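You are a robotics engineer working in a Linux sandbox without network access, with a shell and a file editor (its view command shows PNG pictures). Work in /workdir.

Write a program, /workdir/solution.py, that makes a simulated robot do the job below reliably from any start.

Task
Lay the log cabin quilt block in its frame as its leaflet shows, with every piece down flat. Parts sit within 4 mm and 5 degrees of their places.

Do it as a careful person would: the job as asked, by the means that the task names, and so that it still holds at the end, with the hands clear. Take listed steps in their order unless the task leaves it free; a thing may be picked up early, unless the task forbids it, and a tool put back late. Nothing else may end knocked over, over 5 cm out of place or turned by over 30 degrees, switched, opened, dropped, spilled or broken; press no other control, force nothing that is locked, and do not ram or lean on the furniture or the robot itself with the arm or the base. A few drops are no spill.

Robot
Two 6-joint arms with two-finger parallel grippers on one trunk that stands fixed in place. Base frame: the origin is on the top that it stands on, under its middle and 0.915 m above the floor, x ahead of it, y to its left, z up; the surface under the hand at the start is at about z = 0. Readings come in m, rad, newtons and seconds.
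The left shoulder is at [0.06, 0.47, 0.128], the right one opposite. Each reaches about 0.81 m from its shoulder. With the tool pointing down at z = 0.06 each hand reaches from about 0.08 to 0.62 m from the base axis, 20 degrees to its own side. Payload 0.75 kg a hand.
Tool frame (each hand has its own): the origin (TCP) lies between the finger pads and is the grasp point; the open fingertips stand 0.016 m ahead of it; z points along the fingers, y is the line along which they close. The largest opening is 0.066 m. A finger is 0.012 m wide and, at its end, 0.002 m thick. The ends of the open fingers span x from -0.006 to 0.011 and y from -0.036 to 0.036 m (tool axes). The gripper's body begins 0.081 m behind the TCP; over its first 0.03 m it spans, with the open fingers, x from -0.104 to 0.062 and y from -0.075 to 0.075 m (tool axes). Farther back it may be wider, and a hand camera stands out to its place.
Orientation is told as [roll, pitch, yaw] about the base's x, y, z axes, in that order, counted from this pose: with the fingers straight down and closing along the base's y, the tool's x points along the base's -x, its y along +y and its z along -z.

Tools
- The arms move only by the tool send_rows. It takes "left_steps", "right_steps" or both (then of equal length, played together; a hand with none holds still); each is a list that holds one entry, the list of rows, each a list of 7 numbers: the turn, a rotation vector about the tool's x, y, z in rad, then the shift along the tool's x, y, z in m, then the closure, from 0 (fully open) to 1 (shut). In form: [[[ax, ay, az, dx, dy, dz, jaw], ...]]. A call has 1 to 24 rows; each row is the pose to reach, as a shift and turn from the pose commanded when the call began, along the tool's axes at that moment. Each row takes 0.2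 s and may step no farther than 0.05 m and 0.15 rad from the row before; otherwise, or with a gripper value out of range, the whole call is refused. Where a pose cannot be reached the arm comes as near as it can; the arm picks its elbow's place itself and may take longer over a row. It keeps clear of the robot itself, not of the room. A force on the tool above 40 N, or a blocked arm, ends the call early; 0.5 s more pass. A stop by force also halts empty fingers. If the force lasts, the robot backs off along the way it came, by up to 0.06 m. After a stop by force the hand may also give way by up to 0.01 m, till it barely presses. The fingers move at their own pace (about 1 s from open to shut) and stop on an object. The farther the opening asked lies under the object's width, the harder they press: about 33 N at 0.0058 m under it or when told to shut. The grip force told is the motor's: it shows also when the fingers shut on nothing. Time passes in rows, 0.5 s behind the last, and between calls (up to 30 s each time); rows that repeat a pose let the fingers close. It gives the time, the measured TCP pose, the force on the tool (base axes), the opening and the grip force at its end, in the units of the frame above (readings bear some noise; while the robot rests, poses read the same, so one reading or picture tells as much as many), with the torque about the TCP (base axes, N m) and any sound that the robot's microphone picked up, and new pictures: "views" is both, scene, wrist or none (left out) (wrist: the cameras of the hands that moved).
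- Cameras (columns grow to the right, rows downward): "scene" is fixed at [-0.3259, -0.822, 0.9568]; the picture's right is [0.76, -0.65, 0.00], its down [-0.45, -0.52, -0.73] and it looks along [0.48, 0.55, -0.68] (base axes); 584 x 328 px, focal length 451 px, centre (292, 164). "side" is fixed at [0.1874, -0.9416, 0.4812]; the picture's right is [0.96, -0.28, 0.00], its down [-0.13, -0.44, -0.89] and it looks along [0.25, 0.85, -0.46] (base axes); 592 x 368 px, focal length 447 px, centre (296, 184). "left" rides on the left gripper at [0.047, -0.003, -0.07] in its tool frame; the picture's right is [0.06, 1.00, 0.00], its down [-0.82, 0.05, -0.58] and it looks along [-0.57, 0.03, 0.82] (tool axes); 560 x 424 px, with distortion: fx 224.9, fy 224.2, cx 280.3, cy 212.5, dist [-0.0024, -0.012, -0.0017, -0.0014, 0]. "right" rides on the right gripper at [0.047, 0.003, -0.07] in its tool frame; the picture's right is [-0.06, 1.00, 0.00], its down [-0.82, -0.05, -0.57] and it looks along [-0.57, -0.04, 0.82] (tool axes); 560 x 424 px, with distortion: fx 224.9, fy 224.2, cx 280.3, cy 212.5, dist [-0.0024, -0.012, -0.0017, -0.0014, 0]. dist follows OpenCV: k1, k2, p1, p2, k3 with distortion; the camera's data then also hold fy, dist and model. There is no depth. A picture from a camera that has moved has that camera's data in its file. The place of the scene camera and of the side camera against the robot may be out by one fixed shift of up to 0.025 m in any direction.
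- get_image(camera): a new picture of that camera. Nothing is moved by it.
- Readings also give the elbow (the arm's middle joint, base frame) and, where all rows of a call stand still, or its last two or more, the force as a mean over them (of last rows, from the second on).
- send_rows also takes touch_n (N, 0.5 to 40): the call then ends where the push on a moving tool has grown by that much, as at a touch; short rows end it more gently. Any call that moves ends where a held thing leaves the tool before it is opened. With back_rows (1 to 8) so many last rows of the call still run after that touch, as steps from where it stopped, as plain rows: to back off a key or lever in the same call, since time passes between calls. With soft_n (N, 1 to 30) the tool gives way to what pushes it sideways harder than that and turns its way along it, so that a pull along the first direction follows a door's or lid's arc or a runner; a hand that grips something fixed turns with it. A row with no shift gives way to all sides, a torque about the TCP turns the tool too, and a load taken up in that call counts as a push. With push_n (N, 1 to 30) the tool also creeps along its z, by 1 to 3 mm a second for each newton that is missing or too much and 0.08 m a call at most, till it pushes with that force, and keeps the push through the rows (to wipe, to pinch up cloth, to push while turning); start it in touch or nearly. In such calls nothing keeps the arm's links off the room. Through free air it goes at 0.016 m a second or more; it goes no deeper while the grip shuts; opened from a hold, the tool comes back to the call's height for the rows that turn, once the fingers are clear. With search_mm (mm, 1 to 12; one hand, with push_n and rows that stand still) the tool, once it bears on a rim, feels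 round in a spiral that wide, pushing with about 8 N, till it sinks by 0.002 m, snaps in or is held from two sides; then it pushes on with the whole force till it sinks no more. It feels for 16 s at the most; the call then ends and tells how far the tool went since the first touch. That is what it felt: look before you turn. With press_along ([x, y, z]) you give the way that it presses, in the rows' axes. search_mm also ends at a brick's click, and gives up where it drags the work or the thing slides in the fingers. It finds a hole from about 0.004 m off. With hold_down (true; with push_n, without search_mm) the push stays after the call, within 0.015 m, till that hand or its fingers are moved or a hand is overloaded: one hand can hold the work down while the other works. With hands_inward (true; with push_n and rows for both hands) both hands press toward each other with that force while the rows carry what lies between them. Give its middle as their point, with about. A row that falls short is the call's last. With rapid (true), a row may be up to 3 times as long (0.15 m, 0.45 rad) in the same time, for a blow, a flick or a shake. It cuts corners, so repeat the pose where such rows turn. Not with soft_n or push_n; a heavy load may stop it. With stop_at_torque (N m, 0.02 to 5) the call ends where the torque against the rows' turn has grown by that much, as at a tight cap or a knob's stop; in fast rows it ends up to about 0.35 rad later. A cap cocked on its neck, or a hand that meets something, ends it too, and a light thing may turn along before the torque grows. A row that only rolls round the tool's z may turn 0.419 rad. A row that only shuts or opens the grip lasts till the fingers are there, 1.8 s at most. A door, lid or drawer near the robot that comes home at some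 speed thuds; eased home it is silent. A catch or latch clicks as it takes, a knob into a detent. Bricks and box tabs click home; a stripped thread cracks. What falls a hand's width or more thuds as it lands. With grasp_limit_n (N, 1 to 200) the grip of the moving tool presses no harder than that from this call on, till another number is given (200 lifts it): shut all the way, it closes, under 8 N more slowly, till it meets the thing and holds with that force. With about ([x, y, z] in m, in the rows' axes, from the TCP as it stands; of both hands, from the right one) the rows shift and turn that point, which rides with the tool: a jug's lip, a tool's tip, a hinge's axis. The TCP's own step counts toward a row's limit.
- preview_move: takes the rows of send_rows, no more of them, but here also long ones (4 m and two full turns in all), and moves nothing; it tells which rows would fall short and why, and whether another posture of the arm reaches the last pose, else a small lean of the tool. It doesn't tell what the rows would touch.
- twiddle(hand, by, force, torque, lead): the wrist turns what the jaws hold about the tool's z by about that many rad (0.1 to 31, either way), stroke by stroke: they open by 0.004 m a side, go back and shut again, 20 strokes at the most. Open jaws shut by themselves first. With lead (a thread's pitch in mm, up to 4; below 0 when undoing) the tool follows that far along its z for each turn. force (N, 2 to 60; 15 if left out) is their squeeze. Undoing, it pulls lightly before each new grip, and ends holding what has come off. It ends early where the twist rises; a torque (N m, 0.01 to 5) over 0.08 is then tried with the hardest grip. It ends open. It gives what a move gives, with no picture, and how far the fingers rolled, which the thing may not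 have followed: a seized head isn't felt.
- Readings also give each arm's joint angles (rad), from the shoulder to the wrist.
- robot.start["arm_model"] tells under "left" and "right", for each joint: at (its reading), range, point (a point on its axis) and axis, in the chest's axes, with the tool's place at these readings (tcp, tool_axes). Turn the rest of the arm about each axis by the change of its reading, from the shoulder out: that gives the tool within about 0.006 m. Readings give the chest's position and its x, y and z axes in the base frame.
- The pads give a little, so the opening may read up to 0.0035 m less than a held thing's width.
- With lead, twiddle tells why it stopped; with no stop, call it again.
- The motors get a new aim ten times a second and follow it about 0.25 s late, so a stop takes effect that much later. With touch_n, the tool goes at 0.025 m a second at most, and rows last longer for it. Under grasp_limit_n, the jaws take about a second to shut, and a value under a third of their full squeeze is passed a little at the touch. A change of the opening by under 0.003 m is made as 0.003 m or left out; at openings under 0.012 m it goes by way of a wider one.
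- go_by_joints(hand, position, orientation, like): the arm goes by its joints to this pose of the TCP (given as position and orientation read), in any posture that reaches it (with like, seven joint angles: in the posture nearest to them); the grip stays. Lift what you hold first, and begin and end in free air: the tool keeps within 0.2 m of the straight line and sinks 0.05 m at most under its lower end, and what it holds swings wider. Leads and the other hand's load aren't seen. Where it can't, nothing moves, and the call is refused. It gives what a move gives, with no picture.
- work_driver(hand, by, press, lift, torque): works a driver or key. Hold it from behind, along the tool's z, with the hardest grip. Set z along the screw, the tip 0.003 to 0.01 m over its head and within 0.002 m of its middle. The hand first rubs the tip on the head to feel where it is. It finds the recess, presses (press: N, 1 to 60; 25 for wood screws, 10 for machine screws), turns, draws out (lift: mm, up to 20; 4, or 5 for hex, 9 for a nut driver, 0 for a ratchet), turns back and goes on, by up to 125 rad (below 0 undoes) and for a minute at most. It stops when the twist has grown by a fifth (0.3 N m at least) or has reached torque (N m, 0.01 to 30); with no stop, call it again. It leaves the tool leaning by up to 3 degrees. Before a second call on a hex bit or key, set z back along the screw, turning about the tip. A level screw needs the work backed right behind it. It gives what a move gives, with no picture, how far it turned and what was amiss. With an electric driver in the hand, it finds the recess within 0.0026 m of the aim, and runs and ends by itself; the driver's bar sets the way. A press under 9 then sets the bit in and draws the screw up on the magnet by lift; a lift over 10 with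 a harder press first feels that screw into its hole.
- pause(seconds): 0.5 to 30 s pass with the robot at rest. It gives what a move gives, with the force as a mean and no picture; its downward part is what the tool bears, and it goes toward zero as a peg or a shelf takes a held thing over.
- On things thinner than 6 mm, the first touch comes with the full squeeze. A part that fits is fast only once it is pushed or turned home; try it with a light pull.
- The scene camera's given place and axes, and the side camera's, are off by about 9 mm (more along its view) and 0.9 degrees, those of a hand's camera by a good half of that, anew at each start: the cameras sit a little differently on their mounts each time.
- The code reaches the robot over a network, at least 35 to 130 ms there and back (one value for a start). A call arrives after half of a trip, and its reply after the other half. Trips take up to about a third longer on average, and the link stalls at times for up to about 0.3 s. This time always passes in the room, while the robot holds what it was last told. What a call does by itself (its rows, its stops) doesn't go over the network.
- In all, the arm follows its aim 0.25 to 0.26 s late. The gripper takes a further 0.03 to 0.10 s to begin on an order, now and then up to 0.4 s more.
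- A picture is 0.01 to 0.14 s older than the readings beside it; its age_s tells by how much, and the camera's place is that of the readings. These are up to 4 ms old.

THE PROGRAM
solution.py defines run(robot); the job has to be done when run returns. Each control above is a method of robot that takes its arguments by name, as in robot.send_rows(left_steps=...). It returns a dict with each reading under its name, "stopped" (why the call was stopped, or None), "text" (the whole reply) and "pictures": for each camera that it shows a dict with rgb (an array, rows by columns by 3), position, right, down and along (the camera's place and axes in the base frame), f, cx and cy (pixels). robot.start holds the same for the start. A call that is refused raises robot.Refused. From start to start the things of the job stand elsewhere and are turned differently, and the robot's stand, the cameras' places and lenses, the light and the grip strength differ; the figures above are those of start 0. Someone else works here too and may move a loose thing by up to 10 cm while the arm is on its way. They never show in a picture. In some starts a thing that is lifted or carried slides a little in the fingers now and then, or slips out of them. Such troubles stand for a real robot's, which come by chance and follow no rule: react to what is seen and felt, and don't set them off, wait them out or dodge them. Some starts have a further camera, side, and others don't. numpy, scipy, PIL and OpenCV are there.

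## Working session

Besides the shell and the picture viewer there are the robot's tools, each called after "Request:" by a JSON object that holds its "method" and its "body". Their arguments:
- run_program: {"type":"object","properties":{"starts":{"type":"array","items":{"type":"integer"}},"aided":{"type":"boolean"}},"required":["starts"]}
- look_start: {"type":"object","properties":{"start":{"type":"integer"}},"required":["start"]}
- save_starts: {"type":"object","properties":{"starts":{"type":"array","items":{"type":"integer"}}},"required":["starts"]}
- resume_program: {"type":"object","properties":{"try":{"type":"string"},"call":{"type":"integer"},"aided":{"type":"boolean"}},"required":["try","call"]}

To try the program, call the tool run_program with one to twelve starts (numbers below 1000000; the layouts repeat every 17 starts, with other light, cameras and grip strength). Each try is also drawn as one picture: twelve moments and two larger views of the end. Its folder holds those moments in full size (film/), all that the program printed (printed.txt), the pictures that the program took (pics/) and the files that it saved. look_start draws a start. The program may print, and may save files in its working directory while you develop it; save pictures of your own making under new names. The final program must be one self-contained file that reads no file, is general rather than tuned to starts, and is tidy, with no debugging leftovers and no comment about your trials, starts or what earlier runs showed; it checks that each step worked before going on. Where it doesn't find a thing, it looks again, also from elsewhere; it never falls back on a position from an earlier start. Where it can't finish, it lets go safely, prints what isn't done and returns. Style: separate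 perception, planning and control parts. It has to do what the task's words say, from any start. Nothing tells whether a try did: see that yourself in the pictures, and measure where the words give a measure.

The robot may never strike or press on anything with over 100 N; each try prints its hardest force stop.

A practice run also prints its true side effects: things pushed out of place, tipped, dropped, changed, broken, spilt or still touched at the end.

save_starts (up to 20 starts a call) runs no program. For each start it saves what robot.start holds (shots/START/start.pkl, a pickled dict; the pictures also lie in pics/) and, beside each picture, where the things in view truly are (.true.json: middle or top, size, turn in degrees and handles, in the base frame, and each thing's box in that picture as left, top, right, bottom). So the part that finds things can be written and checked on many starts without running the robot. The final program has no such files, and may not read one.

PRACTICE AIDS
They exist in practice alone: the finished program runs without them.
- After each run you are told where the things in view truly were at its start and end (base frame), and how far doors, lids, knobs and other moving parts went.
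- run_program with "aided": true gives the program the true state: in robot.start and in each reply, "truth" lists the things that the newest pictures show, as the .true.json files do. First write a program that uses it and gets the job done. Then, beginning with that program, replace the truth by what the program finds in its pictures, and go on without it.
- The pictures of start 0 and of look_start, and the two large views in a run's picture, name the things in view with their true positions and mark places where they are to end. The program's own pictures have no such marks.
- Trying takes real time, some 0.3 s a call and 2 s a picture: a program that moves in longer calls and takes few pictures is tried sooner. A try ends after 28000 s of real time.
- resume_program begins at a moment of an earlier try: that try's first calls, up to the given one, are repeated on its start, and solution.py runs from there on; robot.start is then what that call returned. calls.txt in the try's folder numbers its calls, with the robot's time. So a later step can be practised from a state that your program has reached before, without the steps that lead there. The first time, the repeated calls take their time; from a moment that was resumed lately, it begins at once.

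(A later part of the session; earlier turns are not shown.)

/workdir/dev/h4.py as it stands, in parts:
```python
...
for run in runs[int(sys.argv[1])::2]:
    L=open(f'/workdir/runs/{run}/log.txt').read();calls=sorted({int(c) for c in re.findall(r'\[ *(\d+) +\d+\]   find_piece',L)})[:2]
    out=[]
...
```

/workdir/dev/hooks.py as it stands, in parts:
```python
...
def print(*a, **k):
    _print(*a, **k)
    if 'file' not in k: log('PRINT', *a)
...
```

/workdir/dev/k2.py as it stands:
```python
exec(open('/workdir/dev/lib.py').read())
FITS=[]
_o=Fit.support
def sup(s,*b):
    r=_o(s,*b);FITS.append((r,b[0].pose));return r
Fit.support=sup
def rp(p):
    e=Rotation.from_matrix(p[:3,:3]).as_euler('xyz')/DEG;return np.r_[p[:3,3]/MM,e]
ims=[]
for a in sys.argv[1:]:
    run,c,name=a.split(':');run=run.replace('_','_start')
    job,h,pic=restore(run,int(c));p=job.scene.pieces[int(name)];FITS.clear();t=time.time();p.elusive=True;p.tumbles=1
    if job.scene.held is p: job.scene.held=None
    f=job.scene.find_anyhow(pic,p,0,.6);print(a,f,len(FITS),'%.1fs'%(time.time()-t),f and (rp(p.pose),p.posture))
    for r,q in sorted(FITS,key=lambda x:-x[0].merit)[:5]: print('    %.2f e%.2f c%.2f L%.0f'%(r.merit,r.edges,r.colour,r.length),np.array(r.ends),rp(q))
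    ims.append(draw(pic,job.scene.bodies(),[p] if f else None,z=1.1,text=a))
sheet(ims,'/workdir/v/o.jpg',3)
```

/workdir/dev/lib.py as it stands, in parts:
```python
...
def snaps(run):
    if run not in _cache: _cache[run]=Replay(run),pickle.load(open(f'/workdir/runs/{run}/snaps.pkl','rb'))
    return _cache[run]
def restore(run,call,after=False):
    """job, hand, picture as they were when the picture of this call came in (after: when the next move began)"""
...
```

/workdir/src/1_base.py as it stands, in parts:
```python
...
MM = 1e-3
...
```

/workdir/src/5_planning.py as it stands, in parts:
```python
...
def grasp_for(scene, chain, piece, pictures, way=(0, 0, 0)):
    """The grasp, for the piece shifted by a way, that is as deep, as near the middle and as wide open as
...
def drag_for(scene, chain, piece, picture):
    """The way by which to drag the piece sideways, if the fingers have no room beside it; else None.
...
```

```bash
cd /workdir && cat src/4_control.py && cat src/3_scene.py
```

```text
# ======================================================================================
# Control
# ======================================================================================

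class Arm:
    """Moves one hand to true poses.

    Each soft joint only moves once its command leads it by enough to overcome weight and
    friction, so the rows carry that lead.  The last row of a move leads by the weight alone, so
    that the joints do not creep on.
    """

    WIDEST = 0.066
    FAST, SLOW, GENTLE = 28 * MM, 12 * MM, 3 * MM       # mean way per row
    TURN_PER_METRE = 3.2                                # a row's turn per way

    def __init__(self, robot, side):
        self.robot, self.side = robot, side
        self.chain = Chain(robot.start, side)
        self.calibration = Calibration(self.chain)
        self.reply = robot.start
        self.command = None                 # the pose last sent; unknown at first and after a stop
        self.closure = 0.0
        self.learnt = np.zeros((2, 6))      # additions to the leads, backward and forward
        self._misses = np.zeros((2, 6))     # how far the joints fell short in the last move, likewise

    @property
    def angles(self):
        return self.chain.angles_in(self.reply)

    @property
    def tool(self):
        return self.calibration.tool(self.angles)

    @property
    def opening(self):
        return self.reply[self.side + '_opening']

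    def _command_for(self, angles, directions):
        """The pose to send for these angles, the joints moving backward (-1), forward (1) or not."""
        reach = norm((self.chain.forward(angles)[0][:3, 3] - self.chain.shoulder)[:2])
        backward, forward = self.learnt + 1e-3 * np.array([[-3, -1.5 - 87 * reach, -13, -2.5, -4, -3],
                                                           [3, 9.5 - 29 * reach, 0.5, 2.5, 5, 3]])
        return self.chain.forward(angles + (backward + forward + directions * (forward - backward)) / 2)[0]

    def _path(self, goals, pace):
        """Poses a row apart, easing into and out of each goal."""
        path = [self.tool]
        for goal in goals:
            first = path[-1]
            step = difference(goal, first)
            rows = int(np.ceil(max(norm(step[:3]), norm(step[3:]) / self.TURN_PER_METRE) / pace)) + 1
            path += [displaced(first, step * (1 - np.cos(np.pi * row / rows)) / 2) for row in range(1, rows + 1)]
        return path[1:]

    def _follow(self, goals, pace):
        angles = [self.angles]
        for tool in self._path(goals, pace):
            angles.append(self.calibration.angles_for(tool, angles[-1]))
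        changes = np.diff(angles, axis=0)
        directions = np.sign(changes) * (abs(changes) > 1e-4)
        commands = [self._command_for(*row) for row in zip(angles, np.vstack([directions[0], directions]))]
        self._send(commands + [commands[-1], self._command_for(angles[-1], 0)])
        self._misses = (angles[-1] - self.angles) * (directions[-1] == np.c_[[-1, 1]])

    def _send(self, commands):
        poses = [self.command]
        for command in commands:
            first = poses[-1]
            step = difference(command, first)
            parts = int(max(norm(step[:3]) / 0.049, norm(step[3:]) / 0.147)) + 1
            poses += [displaced(first, step * (part + 1) / parts) for part in range(parts)]
        for batch in np.array_split(poses[1:], np.ceil((len(poses) - 1) / 24)):
            self._rows([[*turn_of(step), *step[:3, 3]] for step in inv(self.command) @ batch])
            self.command = batch[-1]

    def _rows(self, rows):
        rows = [[*map(float, row), self.closure] for row in rows]
        self._call(self.robot.send_rows, views='none', **{self.side + '_steps': [rows]})

    def _call(self, control, **arguments):
        try:
            self.reply = control(**arguments)
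            trouble = self.reply['stopped'] or ('out of reach' if 'out of reach' in self.reply['text'] else None)
        except self.robot.Refused as refusal:
            trouble = refusal
        if trouble:
            self.command = None
            raise (OutOfReach if trouble == 'out of reach' else Mishap)(f'the {self.side} arm stopped: {trouble}')

    def move(self, *goals, pace=FAST, within=None):
        """Goes through the poses; in free air, within tells how near to settle at the last."""
        self._follow(goals, pace)
        if within:
            self.settle(goals[-1], within)

    def settle(self, goal, within):
        """Corrects the last move, which has to have ended in free air, and learns from its miss."""
        for _ in range(4):
            self.learnt = np.clip(self.learnt + 0.15 * self._misses, -6e-3, 6e-3)
            miss = difference(goal, self.tool)
            if max(abs(miss[:3]).max(), 0.1 * abs(miss[3:]).max()) < within:
                break
            self._follow([goal], self.GENTLE)

    def regain(self, rise, yaws):
        """Rises to free air and levels the hand by the joints, within a range of yaws.  After that
        the command is known."""
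        if rise > 10 * MM:
            self.command = self._command_for(self.angles, 0)
            self._follow([self.chain.drawn_in(shift(z=rise) @ self.tool)], self.SLOW)
        reading = read_tool(self.reply, self.side)
        yaw = float(np.clip(yaw_of(reading @ FINGERS_DOWN), *yaws))
        goal = self.chain.drawn_in(level(reading[:3, 3] + (0, 0, 10 * MM), yaw) @ FINGERS_DOWN)
        self._call(self.robot.go_by_joints, hand=self.side, position=goal[:3, 3].tolist(),
                   orientation=[0.0, 0.0, yaw], like=list(self.reply[self.side + '_joint angles']))
        self.command = goal

    def set_fingers(self, opening, wait=True):
        """Sets the opening at once, or else during the next move."""
        self.closure = float(np.clip(1 - opening / self.WIDEST, 0, 1))
        if wait:
            self._rows([np.zeros(6)])

    def photograph(self):
        """The last readings together with a new picture."""
        return {**self.reply, 'pictures': self.robot.get_image(camera=self.side)['pictures']}


class HandCamera:
    """Turns the robot's replies into pictures, once it knows how it sits on the hand."""

    def __init__(self, start, calibration):
        self.calibration, self.side = calibration, calibration.chain.side
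        data = start['pictures'][self.side]
        axes = Rotation.from_matrix(np.c_[data['right'], data['down'], data['along']]).as_matrix()
        self.mount = inv(read_tool(start, self.side) @ Calibration.PADS) @ pose(data['position'], axes)
        self.white = table_white(data['rgb'])

    def picture(self, reply):
        picture = Picture(reply['pictures'][self.side], self.white, self.calibration,
                          self.calibration.chain.angles_in(reply), self.mount)
        picture.hide_fingers(reply[self.side + '_opening'])
        return picture

    def calibrate(self, replies):
        self.white = np.median([table_white(reply['pictures'][self.side]['rgb']) for reply in replies], axis=0)
        views = [(self.picture(reply), reply[self.side + '_opening']) for reply in replies]
        mount, share = calibrate_mount(views, self.mount)
        if share > 0.7:
            self.mount = mount
        return share > 0.7


class TopView:
    """What a picture shows, laid out as seen from straight above, for matching outlines."""

    def __init__(self, picture, step):
        self.picture, self.step = picture, step
        eye, ahead = picture.camera[:3, 3], picture.camera[:3, 2]
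        axis = self._axis(max(0.3, 1.1 * eye[2]))
        self.grid = eye[:2] + eye[2] * ahead[:2] + np.dstack(np.meshgrid(axis, axis, indexing='ij'))

    def _axis(self, radius):
        return np.arange(-(radius // self.step), radius // self.step + 1) * self.step

    def layer(self, image, height):
        return sample(image, self.picture.project(np.dstack([self.grid, np.full(self.grid.shape[:2], height)])))

    def matches(self, terms, radius, period, count):
        """The best (score, position, yaw) for a sum of terms (layer, stencil(x, y), weight)."""
        x, y = np.meshgrid(self._axis(radius), self._axis(radius), indexing='ij')
        yaws = np.arange(-period / 2, period / 2, 5 * DEG)
        scores = np.zeros((len(yaws),) + self.grid.shape[:2], np.float32)
        for score, cos, sin in zip(scores, np.cos(yaws), np.sin(yaws)):
            for layer, stencil, weight in terms:
                kernel = np.float32(stencil(abs(cos * x + sin * y), abs(cos * y - sin * x)))
                score += cv2.filter2D(layer, -1, weight * kernel / kernel.sum(), borderType=cv2.BORDER_CONSTANT)
        best = scores.max(0)
        peaks = np.argwhere((best == cv2.dilate(best, np.ones((9, 9)))) & (best > 0.25))
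        return [(best[row, column], self.grid[row, column], yaws[scores[:, row, column].argmax()])
                for row, column in sorted(peaks, key=lambda peak: -best[tuple(peak)])[:count]]


def frame_candidates(picture):
    """Poses at which a square of dark rim shows, the camera being a little higher or lower."""
    def band(inner, outer):
        return lambda x, y: (inner <= np.maximum(x, y)) & (np.maximum(x, y) < outer)

    view, eye, found = TopView(picture, 4 * MM), picture.camera[:3, 3], []
    for scale in (0.93, 1, 1.07):
        rim, wood = (view.layer(picture.likeness(material) * picture.clear, eye[2] - scale * (eye[2] - RIM_TOP))
                     for material in ('rim', 'wood'))
        terms = [(rim, band(OPENING, OUTSIDE), 1), (rim, band(OUTSIDE + 6 * MM, OUTSIDE + 20 * MM), -0.5),
                 (rim, band(OPENING - 20 * MM, OPENING - 6 * MM), -0.5), (wood, band(0, OPENING), 0.3)]
        found += [(score, level((*eye[:2] + (position - eye[:2]) / scale, 0), yaw))
                  for score, position, yaw in view.matches(terms, 0.19, np.pi / 2, 1)]
    return [placement for _, placement in sorted(found, key=lambda match: -match[0])]


def piece_candidates(picture, piece, base, bodies):
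    """Poses at which the piece's colour fills its outline, if it lies at the height base."""
    unexplained = picture.clear.copy()
    for body in bodies:
        if body.boxes[0].material == piece.colour:
            cv2.fillPoly(unexplained, [np.int32(picture.outline(body))], 0)
    if (picture.likeness(piece.colour) * unexplained).sum() < 80:
        return []
    view = TopView(picture, 3 * MM)
    length, width, height = piece.size
    levels = (base + 0.2 * height, base + height)
    clear = np.minimum(*(view.layer(unexplained, z) for z in levels))
    filled = np.minimum(*(view.layer(picture.likeness(piece.colour), z) for z in levels)) * clear

    def inside(x, y, margin=0.0):
        return (x < length / 2 + margin) & (y < width / 2 + margin)

    around = filled + 0.3 * (1 - clear)
    terms = [(1.5 * filled - 0.5 * clear, inside, 1),
             (around, lambda x, y: inside(x, y, 12 * MM) & (y > width / 2 + 3 * MM), -0.5),
             (around, lambda x, y: inside(x, y, 12 * MM) & (x > length / 2 + 3 * MM) & (y < width / 2), -0.5)]
    return [level((*position, base + height / 2), yaw)
            for _, position, yaw in view.matches(terms, length / 2 + 25 * MM, np.pi, 3)]


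class Scene:
    """Where the frame and the pieces are.  Each picture refines that and the arms' calibration."""

    NEARBY = 0.08       # how far a calibration's remainder holds

    def __init__(self, calibrations):
        self.frame = Frame()
        self.pieces = [Piece(entry) for entry in PATTERN]
        self.held = None
        self.belief = Belief([*calibrations, self.frame, *self.pieces])
        for calibration in calibrations:
            self.belief.loosen({calibration: np.diag(Calibration.SPREAD)})
        self._viewpoints = {}

    def bodies(self):
        return [body for body in [self.frame] + self.pieces if body.pose is not None and body is not self.held]

    def on_frame(self):
        return [body for body in self.bodies() if body.on_frame]

    def unsettle(self, body, own):
        self.belief.unsettle(body, own, self.on_frame() if body is self.frame else ())

    def put(self, piece, placement, own, witness):
        """Notes the piece at a new pose, which a picture or an arm tells within a spread."""
        self.belief.put(piece, placement, own, witness)
        piece.on_frame = self.by_frame(placement, within=0)

    def by_frame(self, placement, within=45 * MM):
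        return (self.frame.pose is not None and
                abs(apply(inv(self.frame.pose), placement[:3, 3])[:2]).max() < OUTSIDE + within)

    def forget_around(self, tool):
        for piece in self.pieces:
            if piece in self.bodies() and not piece.on_frame and norm(difference(piece.pose, tool)[:2]) < 0.2:
                piece.lose()

    def enter(self, picture):
        """Lets the calibration's remainder fade with the way from that camera's last picture."""
        calibration = picture.calibration
        step = difference(picture.tool, self._viewpoints.get(calibration, picture.tool))
        self._viewpoints[calibration] = picture.tool
        kept = np.ones(Calibration.UNKNOWNS)
        kept[Calibration.REMAINDER] = 0.95 * np.exp(-(norm(step[:3]) + 0.1 * norm(step[3:])) / self.NEARBY)
        calibration.estimate = calibration.estimate * kept
        self.belief.fade(calibration, kept)
        self.belief.loosen({calibration: np.diag(np.sqrt(1 - kept ** 2) * Calibration.SPREAD)})
        picture.place()

    def follow_frame(self, picture, *unsettled, anew=False):
        """Aligns the frame and what rests on it, but for the unsettled pieces, with the picture.
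        Tells whether they are there: anew the picture has to prove that, else only not to gainsay it."""
        group = [body for body in self.on_frame() if body not in unsettled]
        fit = Fit(self.belief, picture, self.bodies(), group).search(*group).refine()
        support = fit.support(*group)
        length, share = (500, 0.75) if anew else (120, 0.5)
        confirmed = support.length > length and support.edges > max(share, 1.15 - support.colour)
        return fit.conclude(confirmed) or (support.length < 180 and not anew)

    def _fit_alone(self, picture, piece, guess, own):
        """Aligns the piece's edges with the picture, leaving all else as it is."""
        bodies = [body for body in self.bodies() if body is not piece] + [piece]
        return Fit(Belief([piece]).put(piece, guess, own), picture, bodies, [piece]).search(piece).refine()

    def _follow_print(self, picture, piece):
        """Aligns the piece by its print, if that shows near by, and then by its edges."""
        placement = piece.print.locate(picture, piece.pose) if piece.print else None
        if placement is not None:
            self._fit_alone(picture, piece, placement, piece.freedom(0.6, 0.4, 0.8, 1.2))
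        return placement is not None

    def follow_piece(self, picture, piece):
        """Aligns the piece with the picture, and tells whether it is about where it was."""
        if self._follow_print(picture, piece):
            self.put(piece, piece.pose, piece.freedom(0.5, 0.3, 0.7, 0.7), picture)
            return True
        fit = Fit(self.belief, picture, self.bodies(), [piece]).search(piece).refine()
        return fit.conclude(fit.support(piece).confirms(ends=1, share=0.6))

    def follow_held(self, picture, grip):
        """The held piece's pose in the tool frame, or None if it is not about where grip says."""
        piece = self.held
        piece.pose = picture.tool @ grip
        if not self._follow_print(picture, piece):
            fit = self._fit_alone(picture, piece, piece.pose, piece.freedom(1, 0.7, 2, 2))
            if not fit.support(piece).confirms(ends=1, share=0.6):
                return None
        picture.hide_piece(piece)
        return inv(picture.tool) @ piece.pose

    def shows(self, picture, piece):
        """Whether the piece's top is in view and has its colour."""
        pixels = picture.project(apply(piece.pose, (np.mgrid[-0.4:0.4:9j, -0.3:0.3:3j, 0.5:1].reshape(3, -1).T
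                                                    * piece.size)))
        bodies = self.bodies()
        mine = faces_seen(picture, bodies, pixels) == face_label(bodies.index(piece), piece.colour, 2, 1)
        pixels = pixels[mine & (sample(picture.clear, pixels) > 0.99)]
        return len(pixels) > 3 and sample(picture.likeness(piece.colour), pixels).mean() > 0.4

    def highest(self):
        return max([RIM_TOP] + [apply(piece.pose, piece.points())[:, 2].max()
                                for piece in self.bodies() if piece is not self.frame])

    def clearance(self, points, but, traces=True):
        """How far the points keep from the table, from the bodies and from where lost pieces were last."""
        places = {piece: piece.trace for piece in self.pieces if traces and piece.pose is None}
        places.update({body: body.pose for body in self.bodies()})
        return min([points[:, 2].min()] +
                   [(abs(apply(inv(place), points) - box.centre) - box.half).max(1).min()
                    for body, place in places.items() if body is not but and place is not None for box in body.boxes])

    def clutter(self, picture, points):
        """The share of the points at which the picture shows a piece's colour, but the model no piece."""
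        pixels = picture.project(points)
        free = (faces_seen(picture, self.bodies(), pixels) < 0) * sample(picture.clear * picture.tinted, pixels)
        colours = {piece.colour for piece in self.pieces if not piece.laid}
        return np.mean(free * np.max([sample(picture.likeness(colour), pixels) for colour in colours], axis=0))

    def find_frame(self, picture):
        """Looks for the frame all over the picture; what rests on it goes along."""
        frame = self.frame
        before = {body: body.pose for body in self.on_frame()}
        last = before.get(frame, pose())
        for candidate in frame_candidates(picture):
            frame.pose = level(candidate[:3, 3], yaw_of(last) + wrap(yaw_of(candidate) - yaw_of(last), np.pi / 2))
            for body in before:
                body.pose = frame.pose @ inv(last) @ before[body]
            self.unsettle(frame, spread(8, 0, 0, 3))
            if self.follow_frame(picture, anew=True):
                return True
        frame.pose = None
        for body in before:
            body.pose = before[body]
        return False

    def _candidates(self, picture, piece, base, glimpse):
        """Level poses at the height base where the piece may be; if it has been glimpsed, only near there."""
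        found = [each for each in piece_candidates(picture, piece, base, self.bodies())
                 if WORK_DEPTH[0] < each[0, 3] < WORK_DEPTH[1]]
        if glimpse is None:
            return found
        near = [each for each in found if norm(difference(each, glimpse)[:2]) < 40 * MM + piece.size[0] / 5]
        return near + [level((*glimpse[:2, 3], base + piece.size[2] / 2), yaw_of(glimpse))]

    def _could_rest(self, piece):
        points = apply(piece.pose, piece.points(25))
        return (self.clearance(points, but=piece, traces=False) > -4 * MM
                and self.clearance(points, but=piece) < TRAY_LIP + 4 * MM)

    def _find(self, picture, piece, glimpse, turns, bases, own, ends, share):
        """Notes the piece at the possible pose that fits best, if that is confirmed.  The fits begin at
        the candidates for the heights in bases; turns tells per posture how it may be turned there."""
        fits = []
        piece.print = None
        for posture in turns:
            piece.pose, piece.posture = None, posture
            candidates = [each for base in bases for each in self._candidates(picture, piece, base, glimpse)]
            for candidate, change in product(candidates, turns[posture]):
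                support = self._fit_alone(picture, piece, candidate @ change, own).support(piece)
                if support.confirms(ends, share) and self._could_rest(piece):
                    fits.append((support.merit - 0.05 * abs(np.sin(2 * tilt_of(piece.pose))), piece.pose, posture))
        piece.pose, piece.posture = None, FLAT
        if fits:
            _, placement, piece.posture = max(fits, key=itemgetter(0))
            self.put(piece, placement, own / 2, picture)
        return bool(fits)

    def find_on_tray(self, picture, piece, ends, glimpse=None):
        """Looks for the piece, lying flat on a tray."""
        own = piece.freedom(6, 5, 6, 0)
        return self._find(picture, piece, glimpse, {FLAT: [pose()]}, [TRAY_FLOOR], own, ends, share=0.8)

    def find_missing(self, picture):
        """Looks for all that are missing.  What may be a part of a missing longer log is only a trace."""
        missing = set()
        for piece in self.pieces:
            if piece.pose is None:
                if piece.tumbles or not self.find_on_tray(picture, piece, ends=2):
                    missing.add(piece.colour)
                elif piece.colour in missing:
                    piece.lose()

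    def find_anyhow(self, picture, piece, ends, share, glimpse=None):
        """Looks for the piece, leaning or on any face.  A log that is about as high as wide would be taken
        for lying on its side too easily, so that is tried only once its top is known."""
        length, width, height = piece.shape
        steps = range(8) if piece.tumbles or abs(width - height) > 3 * MM else (0, 1, -1)
        rolls = [spin(x=step * np.pi / 8) for step in steps]
        if length == width:
            turns = {FLAT: rolls + [spin(z=np.pi / 2) @ roll for roll in rolls]}
        else:
            pitch = np.arcsin(35 * MM / length)     # one end rests on other pieces
            turns = {FLAT: rolls + [spin(y=sign * pitch) @ roll for sign in (1, -1) for roll in rolls[::4]]}
            if length < 4 * width:
                turns[ON_END] = [spin(z=step * np.pi / 4) for step in range(4)]
        bases = np.array([5, 18, 31, 44]) * MM
        found = self._find(picture, piece, glimpse, turns, bases, spread(5, 6, 9, 4), ends, share)
        if found and piece.posture == FLAT:
            quarters = max(range(4), key=lambda count: (piece.pose @ spin(x=count * np.pi / 2))[2, 2])
            piece.pose, piece.posture = piece.pose @ spin(x=quarters * np.pi / 2), (FLAT, ON_SIDE)[quarters % 2]
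        return found

    def find_closely(self, picture, piece, glimpse):
        """Looks for the piece in a picture from just above where it was glimpsed."""
        if self.find_on_tray(picture, piece, ends=1, glimpse=glimpse) and self.recognise(picture, piece):
            return
        if self.find_anyhow(picture, piece, ends=1, share=0.8, glimpse=glimpse):
            self.recognise(picture, piece)

    def recognise(self, picture, piece):
        """Gets to know the face of the piece that is up, and tells whether that is its top."""
        if piece.tumbles:
            upright = piece.pose @ shift(z=(piece.size[2] - piece.shape[2]) / 2)
            for yaw in np.arange(0, 2 * np.pi, piece.top.period):
                placement = piece.top.locate(picture, upright @ spin(z=yaw))
                if placement is not None:
                    piece.pose, piece.print, piece.posture, piece.tumbles = placement, piece.top, FLAT, 0
                    break
        piece.print = piece.print or Print(picture, piece)
        if not piece.tumbles and piece.posture == FLAT:
            piece.top = piece.print
        return not piece.tumbles
```

```bash
cd /workdir && cat dev/lib.py dev/k4.py dev/smoke.py dev/snap.py; ls runs | tail -40
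```

```text
import sys,pickle,glob,json,time
for _f in sorted(glob.glob('/workdir/src/[0-9]_*.py')): exec(compile(open(_f).read(),_f,'exec'))
np.set_printoptions(suppress=True,linewidth=200,precision=3)
def read_cam(p): return pose(p['position'],Rotation.from_matrix(np.c_[p['right'],p['down'],p['along']]).as_matrix())
def draw(pic,bodies,measured=None,z=2,text=''):
    im=np.clip(pic.rgb[...,::-1]*(.6+.4*pic.clear[...,None]),0,255).astype(np.uint8)
    im=cv2.resize(im,None,fx=z,fy=z,interpolation=cv2.INTER_CUBIC)
    e=Edges(pic,bodies,measured or bodies)
    if len(e.point):
        o,s=e.offsets(2)
        for p,a,b,al in zip(e.pixel,o,s,e.alone):
            c=((0,255,0) if al else (255,255,0)) if abs(a)<(1 if al else 2) and b>9 else (0,0,255)
            cv2.circle(im,tuple(np.int32((p+.5)*z*16-8).tolist()),int(z*10),c,-1,cv2.LINE_AA,4)
    im=np.ascontiguousarray(im[::-1,::-1]);cv2.putText(im,text,(5,18),0,.5,(0,255,255),1,cv2.LINE_AA)
    return im
def sheet(ims,path,cols=3):
    ims=list(ims)
    while len(ims)%cols: ims.append(ims[0]*0)
    cv2.imwrite(path,np.vstack([np.hstack(ims[i:i+cols]) for i in range(0,len(ims),cols)]))
U=np.array([MM]*3+[DEG]*3)
import os
class Replay:
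    class Refused(Exception): pass
    def __init__(s,run):
        d=f'/workdir/runs/{run}'; s.start,s.replies=pickle.load(open(d+'/replies.pkl','rb')); s.n=0
        pngs=[f for f in sorted(glob.glob(d+'/pics/*.png'),key=lambda f:int(os.path.basename(f).split('_')[0])) if not os.path.basename(f).startswith('000_')]
        s.png=dict(zip([i for i,(n,_) in enumerate(s.replies) if n=='get_image'],pngs))
    def reply(s,i):
        n,r=s.replies[i]
        if n=='get_image': r={**r,'pictures':{c:{**p,'rgb':cv2.imread(s.png[i])[...,::-1].copy()} for c,p in r['pictures'].items()}}
        return r
    def __getattr__(s,name):
        def f(**k):
            if s.n>=len(s.replies) or s.replies[s.n][0]!=name: raise KeyboardInterrupt(f'diverged at {s.n}')
            s.n+=1; return s.reply(s.n-1)
        return f
_cache={}
def snaps(run):
    if run not in _cache: _cache[run]=Replay(run),pickle.load(open(f'/workdir/runs/{run}/snaps.pkl','rb'))
    return _cache[run]
def restore(run,call,after=False):
    """job, hand, picture as they were when the picture of this call came in (after: when the next move began)"""
    rb,ss=snaps(run); s=ss[call,after]; job=Job(rb); sc=job.scene
    for h,(est,mount,white,reply) in zip(job.hands,s['hands']):
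        h.arm.calibration.estimate=est.copy(); h.camera.mount=mount; h.camera.white=white; h.arm.reply=rb.start if reply<0 else rb.replies[reply][1]
    for b,(p,on,laid) in zip([sc.frame]+sc.pieces,s['bodies']):
        b.pose=p
        if b is not sc.frame: b.on_frame,b.laid=on,laid
    sc.belief.covariance=s['cov'].copy(); hand=job.hands[s['hand']]
    if s['held'] is not None: sc.held=sc.pieces[s['held']]; job.holder=job.hands[s['holder']]; job.grip=s['grip']
    pic=hand.camera.picture({**hand.arm.reply,'pictures':rb.reply(call-1)['pictures']})
    return job,hand,pic
exec(open('/workdir/dev/k2.py').read().split('ims=[]')[0])
job,h,pic=restore('028_start56',98,True);sc=job.scene;p=sc.pieces[1];ch=h.arm.chain
print(rp(p.pose),ch.span)
g=grasp_for(sc,ch,p,[pic]);print(rp(g.tool@FINGERS_DOWN),g.opening,g.depth)
for t in (g.tool,g.tool@shift(z=-g.depth-.01),job.aloft(h,g.tool),shift(z=job.rise(h,g.tool))@g.tool):
    print(norm(apply(t,ch.wrist)-ch.shoulder), end=' ')
    try: print(h.arm.calibration.angles_for(t,h.arm.angles))
    except Mishap as e: print(e)
# runs solution.py against a kinematic stand-in that hands out the pictures of a recorded run in order
exec(open('/workdir/dev/lib.py').read())
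import tempfile
rb=Replay(sys.argv[1]); d=tempfile.mkdtemp(); os.chdir(d); G={}
exec(compile(open('/workdir/solution.py').read(),'solution.py','exec'),G)
try: G['run'](rb)
except KeyboardInterrupt as e: print(e)
print(d,rb.n,len(rb.replies))
# replays runs with their own solution.py and saves the state at each picture
exec(open('/workdir/dev/lib.py').read())
import tempfile,io,contextlib
for run in sys.argv[1:]:
    rb=Replay(run); os.chdir(tempfile.mkdtemp()); G={}
    exec(compile(open(f'/workdir/runs/{run}/solution.py').read(),'solution.py','exec'),G); G['_save']=lambda *a,**k:None
    out={}; S={}
    def state(job,hand):
        sc=job.scene; idx=lambda r:-1 if r is rb.start else next(i for i,(n,x) in enumerate(rb.replies) if x is r)
        return dict(hands=[(h.arm.calibration.estimate.copy(),h.camera.mount,h.camera.white,idx(h.arm.reply)) for h in job.hands],
            bodies=[(b.pose,b.on_frame,getattr(b,'laid',0)) for b in [sc.frame]+sc.pieces],cov=sc.belief.covariance.copy(),hand=job.hands.index(hand),
            held=sc.held and sc.pieces.index(sc.held),holder=job.holder and job.hands.index(job.holder),grip=job.grip)
    def wrap_(cls,name,f):
        old=getattr(cls,name); setattr(cls,name,lambda *a,**k:f(old,*a,**k))
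    def flush():
        if S.get('open'): out[S['open'],True]=state(S['job'],S['hand']); S['open']=None
    def picture(old,job,hand,*a,**k): flush(); S.update(job=job,hand=hand); return old(job,hand,*a,**k)
    def enter(old,sc,pic): old(sc,pic); out[rb.n,False]=state(S['job'],S['hand']); S['open']=rb.n
    def call(old,*a,**k): flush(); return old(*a,**k)
    wrap_(G['Job'],'picture',picture); wrap_(G['Scene'],'enter',enter); wrap_(G['Arm'],'_call',call)
    try:
        with contextlib.redirect_stdout(io.StringIO()): G['_run'](rb)
    except KeyboardInterrupt as e: print(e)
    print(run,rb.n,len(rb.replies),len(out)); pickle.dump(out,open(f'/workdir/runs/{run}/snaps.pkl','wb'))
026_start41
026_start42
026_start43
026_start44
026_start45
026_start46
026_start47
026_start48
026_start49
026_start50
027_start43
027_start46
027_start50
028_start43
028_start44
028_start51
028_start52
028_start53
028_start54
028_start55
028_start56
028_start57
028_start58
028_start59
028_start60
029_start56
030_start54
031_start43
032_start61
032_start62
032_start63
032_start64
032_start65
032_start66
032_start67
032_start68
032_start69
032_start70
032_start71
032_start72
```

```bash
cd /workdir && export OMP_NUM_THREADS=1 && cat dev/k2.py; grep -n "PICK" -A4 runs/032_start72/log.txt | head -40 | cut -c1-200; cat src/1_base.py | sed -n 1,329p
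```

```text
exec(open('/workdir/dev/lib.py').read())
FITS=[]
_o=Fit.support
def sup(s,*b):
    r=_o(s,*b);FITS.append((r,b[0].pose));return r
Fit.support=sup
def rp(p):
    e=Rotation.from_matrix(p[:3,:3]).as_euler('xyz')/DEG;return np.r_[p[:3,3]/MM,e]
ims=[]
for a in sys.argv[1:]:
    run,c,name=a.split(':');run=run.replace('_','_start')
    job,h,pic=restore(run,int(c));p=job.scene.pieces[int(name)];FITS.clear();t=time.time();p.elusive=True;p.tumbles=1
    if job.scene.held is p: job.scene.held=None
    f=job.scene.find_anyhow(pic,p,0,.6);print(a,f,len(FITS),'%.1fs'%(time.time()-t),f and (rp(p.pose),p.posture))
    for r,q in sorted(FITS,key=lambda x:-x[0].merit)[:5]: print('    %.2f e%.2f c%.2f L%.0f'%(r.merit,r.edges,r.colour,r.length),np.array(r.ends),rp(q))
    ims.append(draw(pic,job.scene.bodies(),[p] if f else None,z=1.1,text=a))
sheet(ims,'/workdir/v/o.jpg',3)
29:[ 19    37] PICK left long blue log
30-[ 20    43]   move l [191.2 316.4  88. ] 0 miss [ 0.5 -0.   1.   0.  -0.1  0.1] calls 1 op 40.9
31-[ 21    43]   follow long blue log True L511 e0.95 c1.00 ends[0.88, 1.0] rel [-0.3  0.7 -0.3  0.   0.1  0.3] chi 0.6 at [266.  315.5  12.5] -0.5
32-[ 22    45]   move l [266.  315.5  46. ] 0 miss [-0.4 -0.3  0.7  0.1 -0.1  0.4] calls 1 op 40.9
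33-[ 23    45]   print long blue log top [0.99] [-0.8  0.5  0.8  0.1 -0.1 -0. ]
--
55:[ 40    95] PICK left long blue log
56-[ 41   102]   move l [175.6 258.1 111.6] -2 miss [-0.3  0.6  0.4  0.  -0.2 -0. ] calls 1 op 40.3
57-[ 42   102]   print long blue log top [0.99] [-0.   0.2 -0.1  0.2  0.  -0.1]
58-[ 43   104]   move l [253.8 255.2  71.5] -3 miss [-0.  -0.2 -0.1  0.2 -0.1  0. ] calls 1 op 40.3
59-[ 44   104]   print long blue log top [0.99] [-1.1  0.4 -0.   0.   0.1  0.1]
--
94:[ 65   136] PICK left short blue log
95-[ 66   139]   move l [191.2 135.   88. ] 0 miss [-0.3  1.   0.6 -0.1 -0.1  0.1] calls 1 op 40.9
96-[ 67   139]   follow short blue log True L481 e0.98 c0.99 ends[0.62, 1.0] rel [-0.   0.6 -0.3 -0.  -0.  -0.1] chi 0.2 at [253.5 134.3  11.6] -0.0
97-[ 68   142]   move l [253.5 134.3  45.1] 0 miss [-0.2  0.7  0.8  0.1 -0.1  0.2] calls 1 op 40.9
98-[ 69   142]   print short blue log top [0.98] [ 0.1  0.3  0.3  0.4 -0.1 -0. ]
--
111:[ 78   158] PICK right short blue log
112-[ 79   163]   move l [200. 220. 300.] 0 miss [ 0.6  0.4  0.3 -0.   0.   0.1] calls 1 op 36.4
113-[ 80   167]   move r [182.1 -38.   97. ] -7 miss [ 0.2 -0.5  0.4  0.1 -0.1 -0.1] calls 1 op 40.3
114-[ 81   167]   follow frame True L1886 e0.94 c0.95 ends[0.88, 1.0] rel [ 4.  -8.6 -0.7 -0.2  0.   1.1] chi 2.5 at [238.1 -84.2   0. ] -7.0
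115-[ 81   167]   print short blue log top [0.98] [ 0.5  0.  -1.   0.2 -0.  -0.1]
--
148:[101   198] PICK left long pink log
149-[102   204]   move r [ 240. -370.  300.] 0 miss [-0.3  0.9 -0.9 -0.   0.3  0.2] calls 1 op 36.4
150-[103   207]   move l [214.1 198.9  88. ] 0 miss [ 1.5  0.4  0.3  0.1 -0.1 -0. ] calls 1 op 40.3
151-[104   207]   follow long pink log True L491 e1.00 c1.00 ends[1.0, 0.99] rel [ 1.4 -0.1 -1.8  0.   0.  -0.1] chi 0.7 at [275.  199.1  11.9] 0.1
152-[105   209]   move l [275.  199.1  45.4] 0 miss [ 0.3  0.5  0.6 -0.   0.1 -0.2] calls 1 op 40.3
--
169:[118   232] PICK left long pink log
170-[119   235]   move l [199.5 158.2  88. ] -10 miss [-0.8  0.5 -0.3  0.3 -0.  -0.1] calls 1 op 40.3
171-[120   235]   print long pink log top [0.97] [-0.2  0.3 -0.1 -0.1  0.  -0. ]
172-[121   237]   move l [260.7 147.7  45. ] -10 miss [ 0.3  0.2  0.3 -0.   0.1  0.3] calls 1 op 40.3
173-[122   237]   print long pink log top [0.94] [-0.1 -0.1  0.4  0.2  0.3 -0. ]
--
186:[131   253] PICK right long pink log
187-[132   258]   move l [200. 220. 300.] 0 miss [ 0.2  0.1  0.2 -0.  -0.1 -0.2] calls 1 op 36.4
188-[133   262]   move r [189.4  16.5 112. ] -7 miss [-0.2 -0.8  0.2 -0.1  0.1  0.2] calls 1 op 40.3
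189-[134   262]   follow frame True L2105 e0.97 c0.90 ends[0.92, 1.0] rel [ 0.9  0.6  0.2  0.  -0.1 -0.1] chi 1.0 at [240.1 -83.8   0. ] -6.8
"""Lay the log cabin quilt block in its frame.

The file has five parts: geometry, models (of the block and of the arms), perception, control and
planning.  Lengths are in metres, angles in radians, poses are 4 x 4 matrices in the base frame.
"""
from collections import namedtuple
from itertools import product
from operator import itemgetter

import cv2
import numpy as np
from numpy.linalg import inv, norm
from scipy.ndimage import gaussian_filter1d
from scipy.spatial.transform import Rotation

MM = 1e-3
DEG = np.pi / 180


# ======================================================================================
# Geometry
# ======================================================================================

def pose(position=(0, 0, 0), rotation=None):
    result = np.eye(4)
    result[:3, 3] = position
    if rotation is not None:
        result[:3, :3] = rotation
    return result


def turn(vector):
    return Rotation.from_rotvec(vector).as_matrix()


def turn_of(rotation):
    return Rotation.from_matrix(rotation[:3, :3]).as_rotvec()


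def shift(x=0.0, y=0.0, z=0.0):
    return pose((x, y, z))


def spin(x=0.0, y=0.0, z=0.0):
    return pose(rotation=turn((x, y, z)))


def twist(step):
    return pose(step[:3], turn(step[3:]))


def level(position, yaw):
    return pose(position, turn((0, 0, yaw)))


def yaw_of(placement):
    return np.arctan2(placement[1, 0], placement[0, 0])


def tilt_of(placement):
    return np.arccos(np.clip(placement[2, 2], -1, 1))


def apply(placement, points):
    return np.asarray(points) @ placement[:3, :3].T + placement[:3, 3]


def difference(goal, now):
    """Shift and turn, in base axes, that lead from one pose to the other."""
    return np.r_[goal[:3, 3] - now[:3, 3], turn_of(goal[:3, :3] @ now[:3, :3].T)]


def displaced(placement, step):
    """The pose shifted, and turned about its own origin, in base axes."""
    return pose(placement[:3, 3] + step[:3], turn(step[3:]) @ placement[:3, :3])


def carried(motions, origin, other):
    """What small shifts and turns (the columns) about one pose's origin are for another pose."""
    return np.r_[motions[:3] + np.cross(motions[3:].T, other[:3, 3] - origin[:3, 3]).T, motions[3:]]


def spread(across, up, tilt, yaw, along=None):
    """Six standard deviations of a pose, from millimetres and degrees."""
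    return np.array([(across if along is None else along) * MM, across * MM, up * MM,
                     tilt * DEG, tilt * DEG, yaw * DEG])


def wrap(angle, period=2 * np.pi):
    return (angle + period / 2) % period - period / 2


def unit(vectors):
    return vectors / np.maximum(norm(vectors, axis=-1, keepdims=True), 1e-12)


def ramp(value, zero, one):
    return np.clip((value - zero) / (one - zero), 0, 1)


FINGERS_DOWN = pose(rotation=np.diag([-1.0, 1.0, -1.0]))


def read_tool(reply, side):
    rotation = Rotation.from_euler('xyz', reply[side + '_orientation']).as_matrix()
    return pose(reply[side + '_position'], rotation) @ FINGERS_DOWN


# ======================================================================================
# Models
# ======================================================================================

class Mishap(Exception):
    """A step did not go as planned; it can be tried again."""


class OutOfReach(Mishap):
    """The arm does not get to a pose."""


CELL = 25 * MM              # the pattern's grid
SEAM = 0.5 * MM             # a piece is this much smaller than its cells
FLOOR = 16 * MM             # height of the frame's floor
RIM_TOP = 23 * MM
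RIM_SHOULDER = 21.5 * MM    # where the outline of the rounded rim shows
OPENING = 100.5 * MM        # half the width inside the rim
OUTSIDE = 118.25 * MM       # half the width of the frame
TRAY_FLOOR, TRAY_LIP = 5 * MM, 14 * MM
WORK_DEPTH = (0.08, 0.47)   # nearer stands the robot; what stands farther ahead is no part of the job

# The leaflet's view from above, in the order of its steps.  x and y are ranges of cells,
# x away from the robot and y to its left.
Entry = namedtuple('Entry', 'name colour x y height')
PATTERN = (
    Entry('long blue log', 'blue', (-4, 4), (3, 4), 15 * MM),
    Entry('short blue log', 'blue', (-4, -3), (-4, 3), 15 * MM),
    Entry('long pink log', 'pink', (-3, 4), (-4, -3), 15 * MM),
    Entry('short pink log', 'pink', (3, 4), (-3, 3), 15 * MM),
    Entry('long purple log', 'purple', (-3, 3), (2, 3), 23 * MM),
    Entry('short purple log', 'purple', (-3, -2), (-3, 2), 23 * MM),
    Entry('long yellow log', 'yellow', (-2, 3), (-3, -2), 23 * MM),
    Entry('short yellow log', 'yellow', (2, 3), (-2, 2), 23 * MM),
    Entry('long green log', 'green', (-2, 2), (1, 2), 31 * MM),
    Entry('short green log', 'green', (-2, -1), (-2, 1), 31 * MM),
    Entry('long cream log', 'cream', (-1, 2), (-2, -1), 31 * MM),
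    Entry('short cream log', 'cream', (1, 2), (-1, 1), 31 * MM),
    Entry('red hearth square', 'red', (-1, 1), (-1, 1), 39 * MM),
)

# The ways in which a piece can rest: which of its length, width and height run along its x, y and z.
FLAT, ON_SIDE, ON_END = (0, 1, 2), (0, 2, 1), (2, 1, 0)

Box = namedtuple('Box', 'centre half material')


class Body:
    """A rigid thing, made of boxes.  Its pose is None while it is not known."""

    UNKNOWNS = 6
    pose = None

    @property
    def estimate(self):
        return self.pose

    def adjust(self, estimate, step):
        self.pose = displaced(estimate, step)


class Frame(Body):
    """A wooden slab with four rim bars.  Its origin is on the table, under its middle."""

    name = 'frame'
    on_frame = True

    def __init__(self):
        self.boxes = [Box(np.array([0, 0, FLOOR / 2]), np.array([OUTSIDE, OUTSIDE, FLOOR / 2]), 'wood')]
        width = 8.75 * MM
        middle = OUTSIDE - width
        for quarter in range(4):
            rotation = turn((0, 0, quarter * np.pi / 2))
            self.boxes.append(Box(rotation @ (middle, width, (FLOOR + RIM_SHOULDER) / 2),
                                  abs(rotation @ (width, middle, (RIM_SHOULDER - FLOOR) / 2)), 'rim'))


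class Piece(Body):
    """A log or the hearth.  Its origin is its middle, x runs along it and z is up as it lies."""

    def __init__(self, entry):
        self.name, self.colour = entry.name, entry.colour
        cells = np.array([np.ptp(entry.x), np.ptp(entry.y)])
        self.shape = np.array([cells.max() * CELL - SEAM, cells.min() * CELL - SEAM, entry.height])
        self.place = level((np.mean(entry.x) * CELL, np.mean(entry.y) * CELL, FLOOR + entry.height / 2),
                           0.0 if cells[0] >= cells[1] else np.pi / 2)
        self.posture = FLAT
        self.on_frame = False       # it rests on the frame and moves with it
        self.laid = False
        self.footing = None         # the place on its tray where it lay at first
        self.trace = None           # where it was before it got lost
        self.print = None           # what the face that is up looks like
        self.top = None             # and the face that belongs up
        self.tumbles = 0            # how often it may have rolled since that face was last seen
        self.snags = 0              # how often in a row the fingers did not get it where it lies

    @property
    def size(self):
        return self.shape.take(self.posture)

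    @property
    def boxes(self):
        return [Box(np.zeros(3), self.size / 2, self.colour)]

    @property
    def period(self):
        """The turn about z that leaves it as it was."""
        return np.pi / 2 if self.size[0] == self.size[1] else np.pi

    @property
    def overturned(self):
        """The face opposite its top will do if it is too flat to tip, or after a whole round of turning."""
        return self.posture != FLAT or (0 < self.tumbles < 5 and self.shape[1] < 1.5 * self.shape[2])

    def lose(self):
        self.trace, self.pose, self.on_frame = self.pose, None, False
        self.tumbles += self.top is not None

    def points(self, count=2):
        """A lattice of points through it, in its own axes; by default its corners."""
        return (np.indices((count, 2, 2)).reshape(3, -1).T / (count - 1, 1, 1) - 0.5) * self.size

    def freedom(self, along, across, up, tilt):
        """A spread, from how many millimetres the middle may shift and the ends may rise."""
        half = self.size[0] / 2
        return np.array([along, across, up, tilt / max(half, 0.05), tilt / half, across / half]) * MM


class Chain:
    """The kinematics of one arm, from the robot's own model."""

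    JOINTS = [0, 1, 3, 4, 5, 6]
    STRAIGHTEST_ELBOW = 0.5

    def __init__(self, start, side):
        model, chest = start['arm_model'][side], np.asarray(start['chest position'])
        self.side = side
        self.rest = np.array(model['at'])[self.JOINTS]
        self.points = np.array(model['point'])[self.JOINTS] + chest
        self.axes = unit(np.array(model['axis'])[self.JOINTS])
        self.tool = pose(model['tcp'] + chest, Rotation.from_matrix(np.transpose(model['tool_axes'])).as_matrix())
        self.shoulder = self.points[1]
        self.wrist = apply(inv(self.tool), self.points[4])
        stretched = self.rest.copy()
        stretched[2] = self.STRAIGHTEST_ELBOW
        self.span = norm(apply(self.forward(stretched)[0], self.wrist) - self.shoulder)

    def forward(self, angles):
        """The tool's pose and its Jacobian."""
        motion, points, axes = np.eye(4), [], []
        for point, axis, rotation in zip(self.points, self.axes, turn(self.axes * (angles - self.rest)[:, None])):
            points.append(apply(motion, point))
            axes.append(motion[:3, :3] @ axis)
            motion = motion @ pose(point - rotation @ point, rotation)
        tool = motion @ self.tool
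        return tool, np.hstack([np.cross(axes, tool[:3, 3] - points), axes]).T

    def inverse(self, goal, angles):
        for _ in range(30):
            tool, jacobian = self.forward(angles)
            error = difference(goal, tool)
            if abs(error).max() < 1e-6:
                return angles
            step = np.linalg.solve(jacobian.T @ jacobian + 1e-6 * np.eye(6), jacobian.T @ error)
            angles = angles + step / max(1, abs(step).max() / 0.2)
        raise OutOfReach('a pose is out of reach')

    def angles_in(self, reply):
        """The joint angles that give the pose read, which is finer than the angles read."""
        angles = np.array(reply[self.side + '_joint angles'])[self.JOINTS]
        nearly_straight = angles[2] < self.STRAIGHTEST_ELBOW - 0.1      # then the pose hardly tells them
        return angles if nearly_straight else self.inverse(read_tool(reply, self.side), angles)

    def reaches(self, tool):
        return norm(apply(tool, self.wrist) - self.shoulder) <= self.span

    def drawn_in(self, tool):
        """The pose, moved level toward the shoulder if it is beyond reach."""
        out = apply(tool, self.wrist) - self.shoulder
        excess = norm(out[:2]) - np.sqrt(max(self.span ** 2 - out[2] ** 2, 0.01))
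        return shift(*-unit(out[:2]) * max(excess, 0)) @ tool


class Calibration:
    """Where the middle between an arm's fingers truly is, for the angles that its motors read.

    The unknowns are the errors of the arm's foot, of its joints' zeros and of the hand, and a
    remainder that holds only nearby.
    """

    UNKNOWNS = 24
    FOOT, ZEROS, HAND, REMAINDER = (slice(first, first + 6) for first in range(0, UNKNOWNS, 6))
    SPREAD = np.r_[spread(3, 5, 0.4, 0), np.array([0.6, 0.6, 0.6, 2.6, 1.7, 2.6]) * DEG,
                   spread(0.5, 2, 0.25, 0), spread(0.4, 0.4, 0.12, 0.1)]
    PADS = shift(x=3.5 * MM)        # their middle lies off the axis of the last joint

    def __init__(self, chain):
        self.chain, self.estimate = chain, np.zeros(self.UNKNOWNS)

    def adjust(self, estimate, step):
        self.estimate = estimate + step

    def _ends(self, estimate):
        foot = pose(self.chain.shoulder) @ twist(estimate[self.FOOT]) @ pose(-self.chain.shoulder)
        return foot, self.PADS @ twist(estimate[self.HAND]) @ twist(estimate[self.REMAINDER])

    def _tool(self, angles, estimate):
        foot, hand = self._ends(estimate)
        return foot @ self.chain.forward(angles + estimate[self.ZEROS])[0] @ hand

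    def tool(self, angles):
        return self._tool(angles, self.estimate)

    def angles_for(self, tool, near):
        (foot, hand), zeros = self._ends(self.estimate), self.estimate[self.ZEROS]
        return self.chain.inverse(inv(foot) @ tool @ inv(hand), near + zeros) - zeros

    def jacobian(self, angles):
        tool = self.tool(angles)
        return np.transpose([difference(self._tool(angles, self.estimate + step), tool) / 1e-5
                             for step in 1e-5 * np.eye(self.UNKNOWNS)])
```

```bash
cd /workdir && export OMP_NUM_THREADS=1 && cat > dev/k6.py <<'EOF'
# drag_for / grasp_for at the first picture of every pick of recorded runs
exec(open('/workdir/dev/k2.py').read().split('ims=[]')[0])
import re
for run in sys.argv[1:]:
    run=run.replace('_','_start'); L=open(f'/workdir/runs/{run}/log.txt').read().split('\n'); rb,ss=snaps(run); n=0
    for i,l in enumerate(L):
        m=re.match(r'\[ *(\d+) +\d+\] PICK (\w+) (.*)',l)
        if not m: continue
        c=min([k for k,a in ss if a and k>int(m[1])],default=None)
        if c is None: continue
        job,h,pic=restore(run,c,True); sc=job.scene; p=next(q for q in sc.pieces if q.name==m[3])
        if p.pose is None: continue
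        t=time.time(); g=grasp_for(sc,h.arm.chain,p,[pic]); w=drag_for(sc,h.arm.chain,p,pic); n+=1
        if w is not None or g.merit<.03:
            print(run,c,p.name,'merit %.0f room %.1f op %.0f depth %.1f'%(g.merit/MM,g.room/MM,g.opening/MM,g.depth/MM),'way',None if w is None else w/MM,rp(p.pose).round(0),'%.1fs'%(time.time()-t))
    print(run,n,'picks')
EOF
(python3 dev/k6.py 032_62 032_65 028_43 028_54 > /tmp/a.txt 2>&1 &) ; python3 dev/k6.py 032_67 032_72 028_56 028_59; sleep 5; cat /tmp/a.txt
```

```text
032_start67 66 short blue log merit -24 room -2.8 op 40 depth 6.0 way [ 1.78  11.867  0.   ] [241.  53.  13.   9.   3.  -8.] 1.4s
032_start67 82 short blue log merit -27 room -2.9 op 40 depth 6.0 way [ 1.83 11.86  0.  ] [241.  53.  13.  11.   3.  -8.] 1.5s
032_start67 104 short blue log merit -49 room -6.6 op 40 depth 9.0 way [ 2.117 11.812  0.   ] [240.  42.   6.   0.   1. -10.] 1.4s
032_start67 120 short blue log merit -19 room -2.6 op 30 depth 6.0 way [ -1.751 -11.872  -0.   ] [232. -15.  22.   0.  -1.  -8.] 1.5s
032_start67 6 picks
032_start72 225 long purple log merit -4 room 2.2 op 30 depth 11.0 way None [ 350. -403.   15.    0.   -0.   10.] 0.4s
032_start72 255 long purple log merit -1 room 2.5 op 30 depth 11.0 way None [ 350. -403.   15.   -0.   -0.   10.] 0.3s
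032_start72 267 long purple log merit -2 room 2.4 op 30 depth 11.0 way None [ 350. -403.   15.   -0.   -0.   10.] 0.3s
032_start72 14 picks
028_start56 11 picks
028_start59 37 long blue log merit 25 room 1.3 op 40 depth 6.0 way None [249. 214.  16.  -0.   3.   4.] 0.5s
028_start59 26 picks
```

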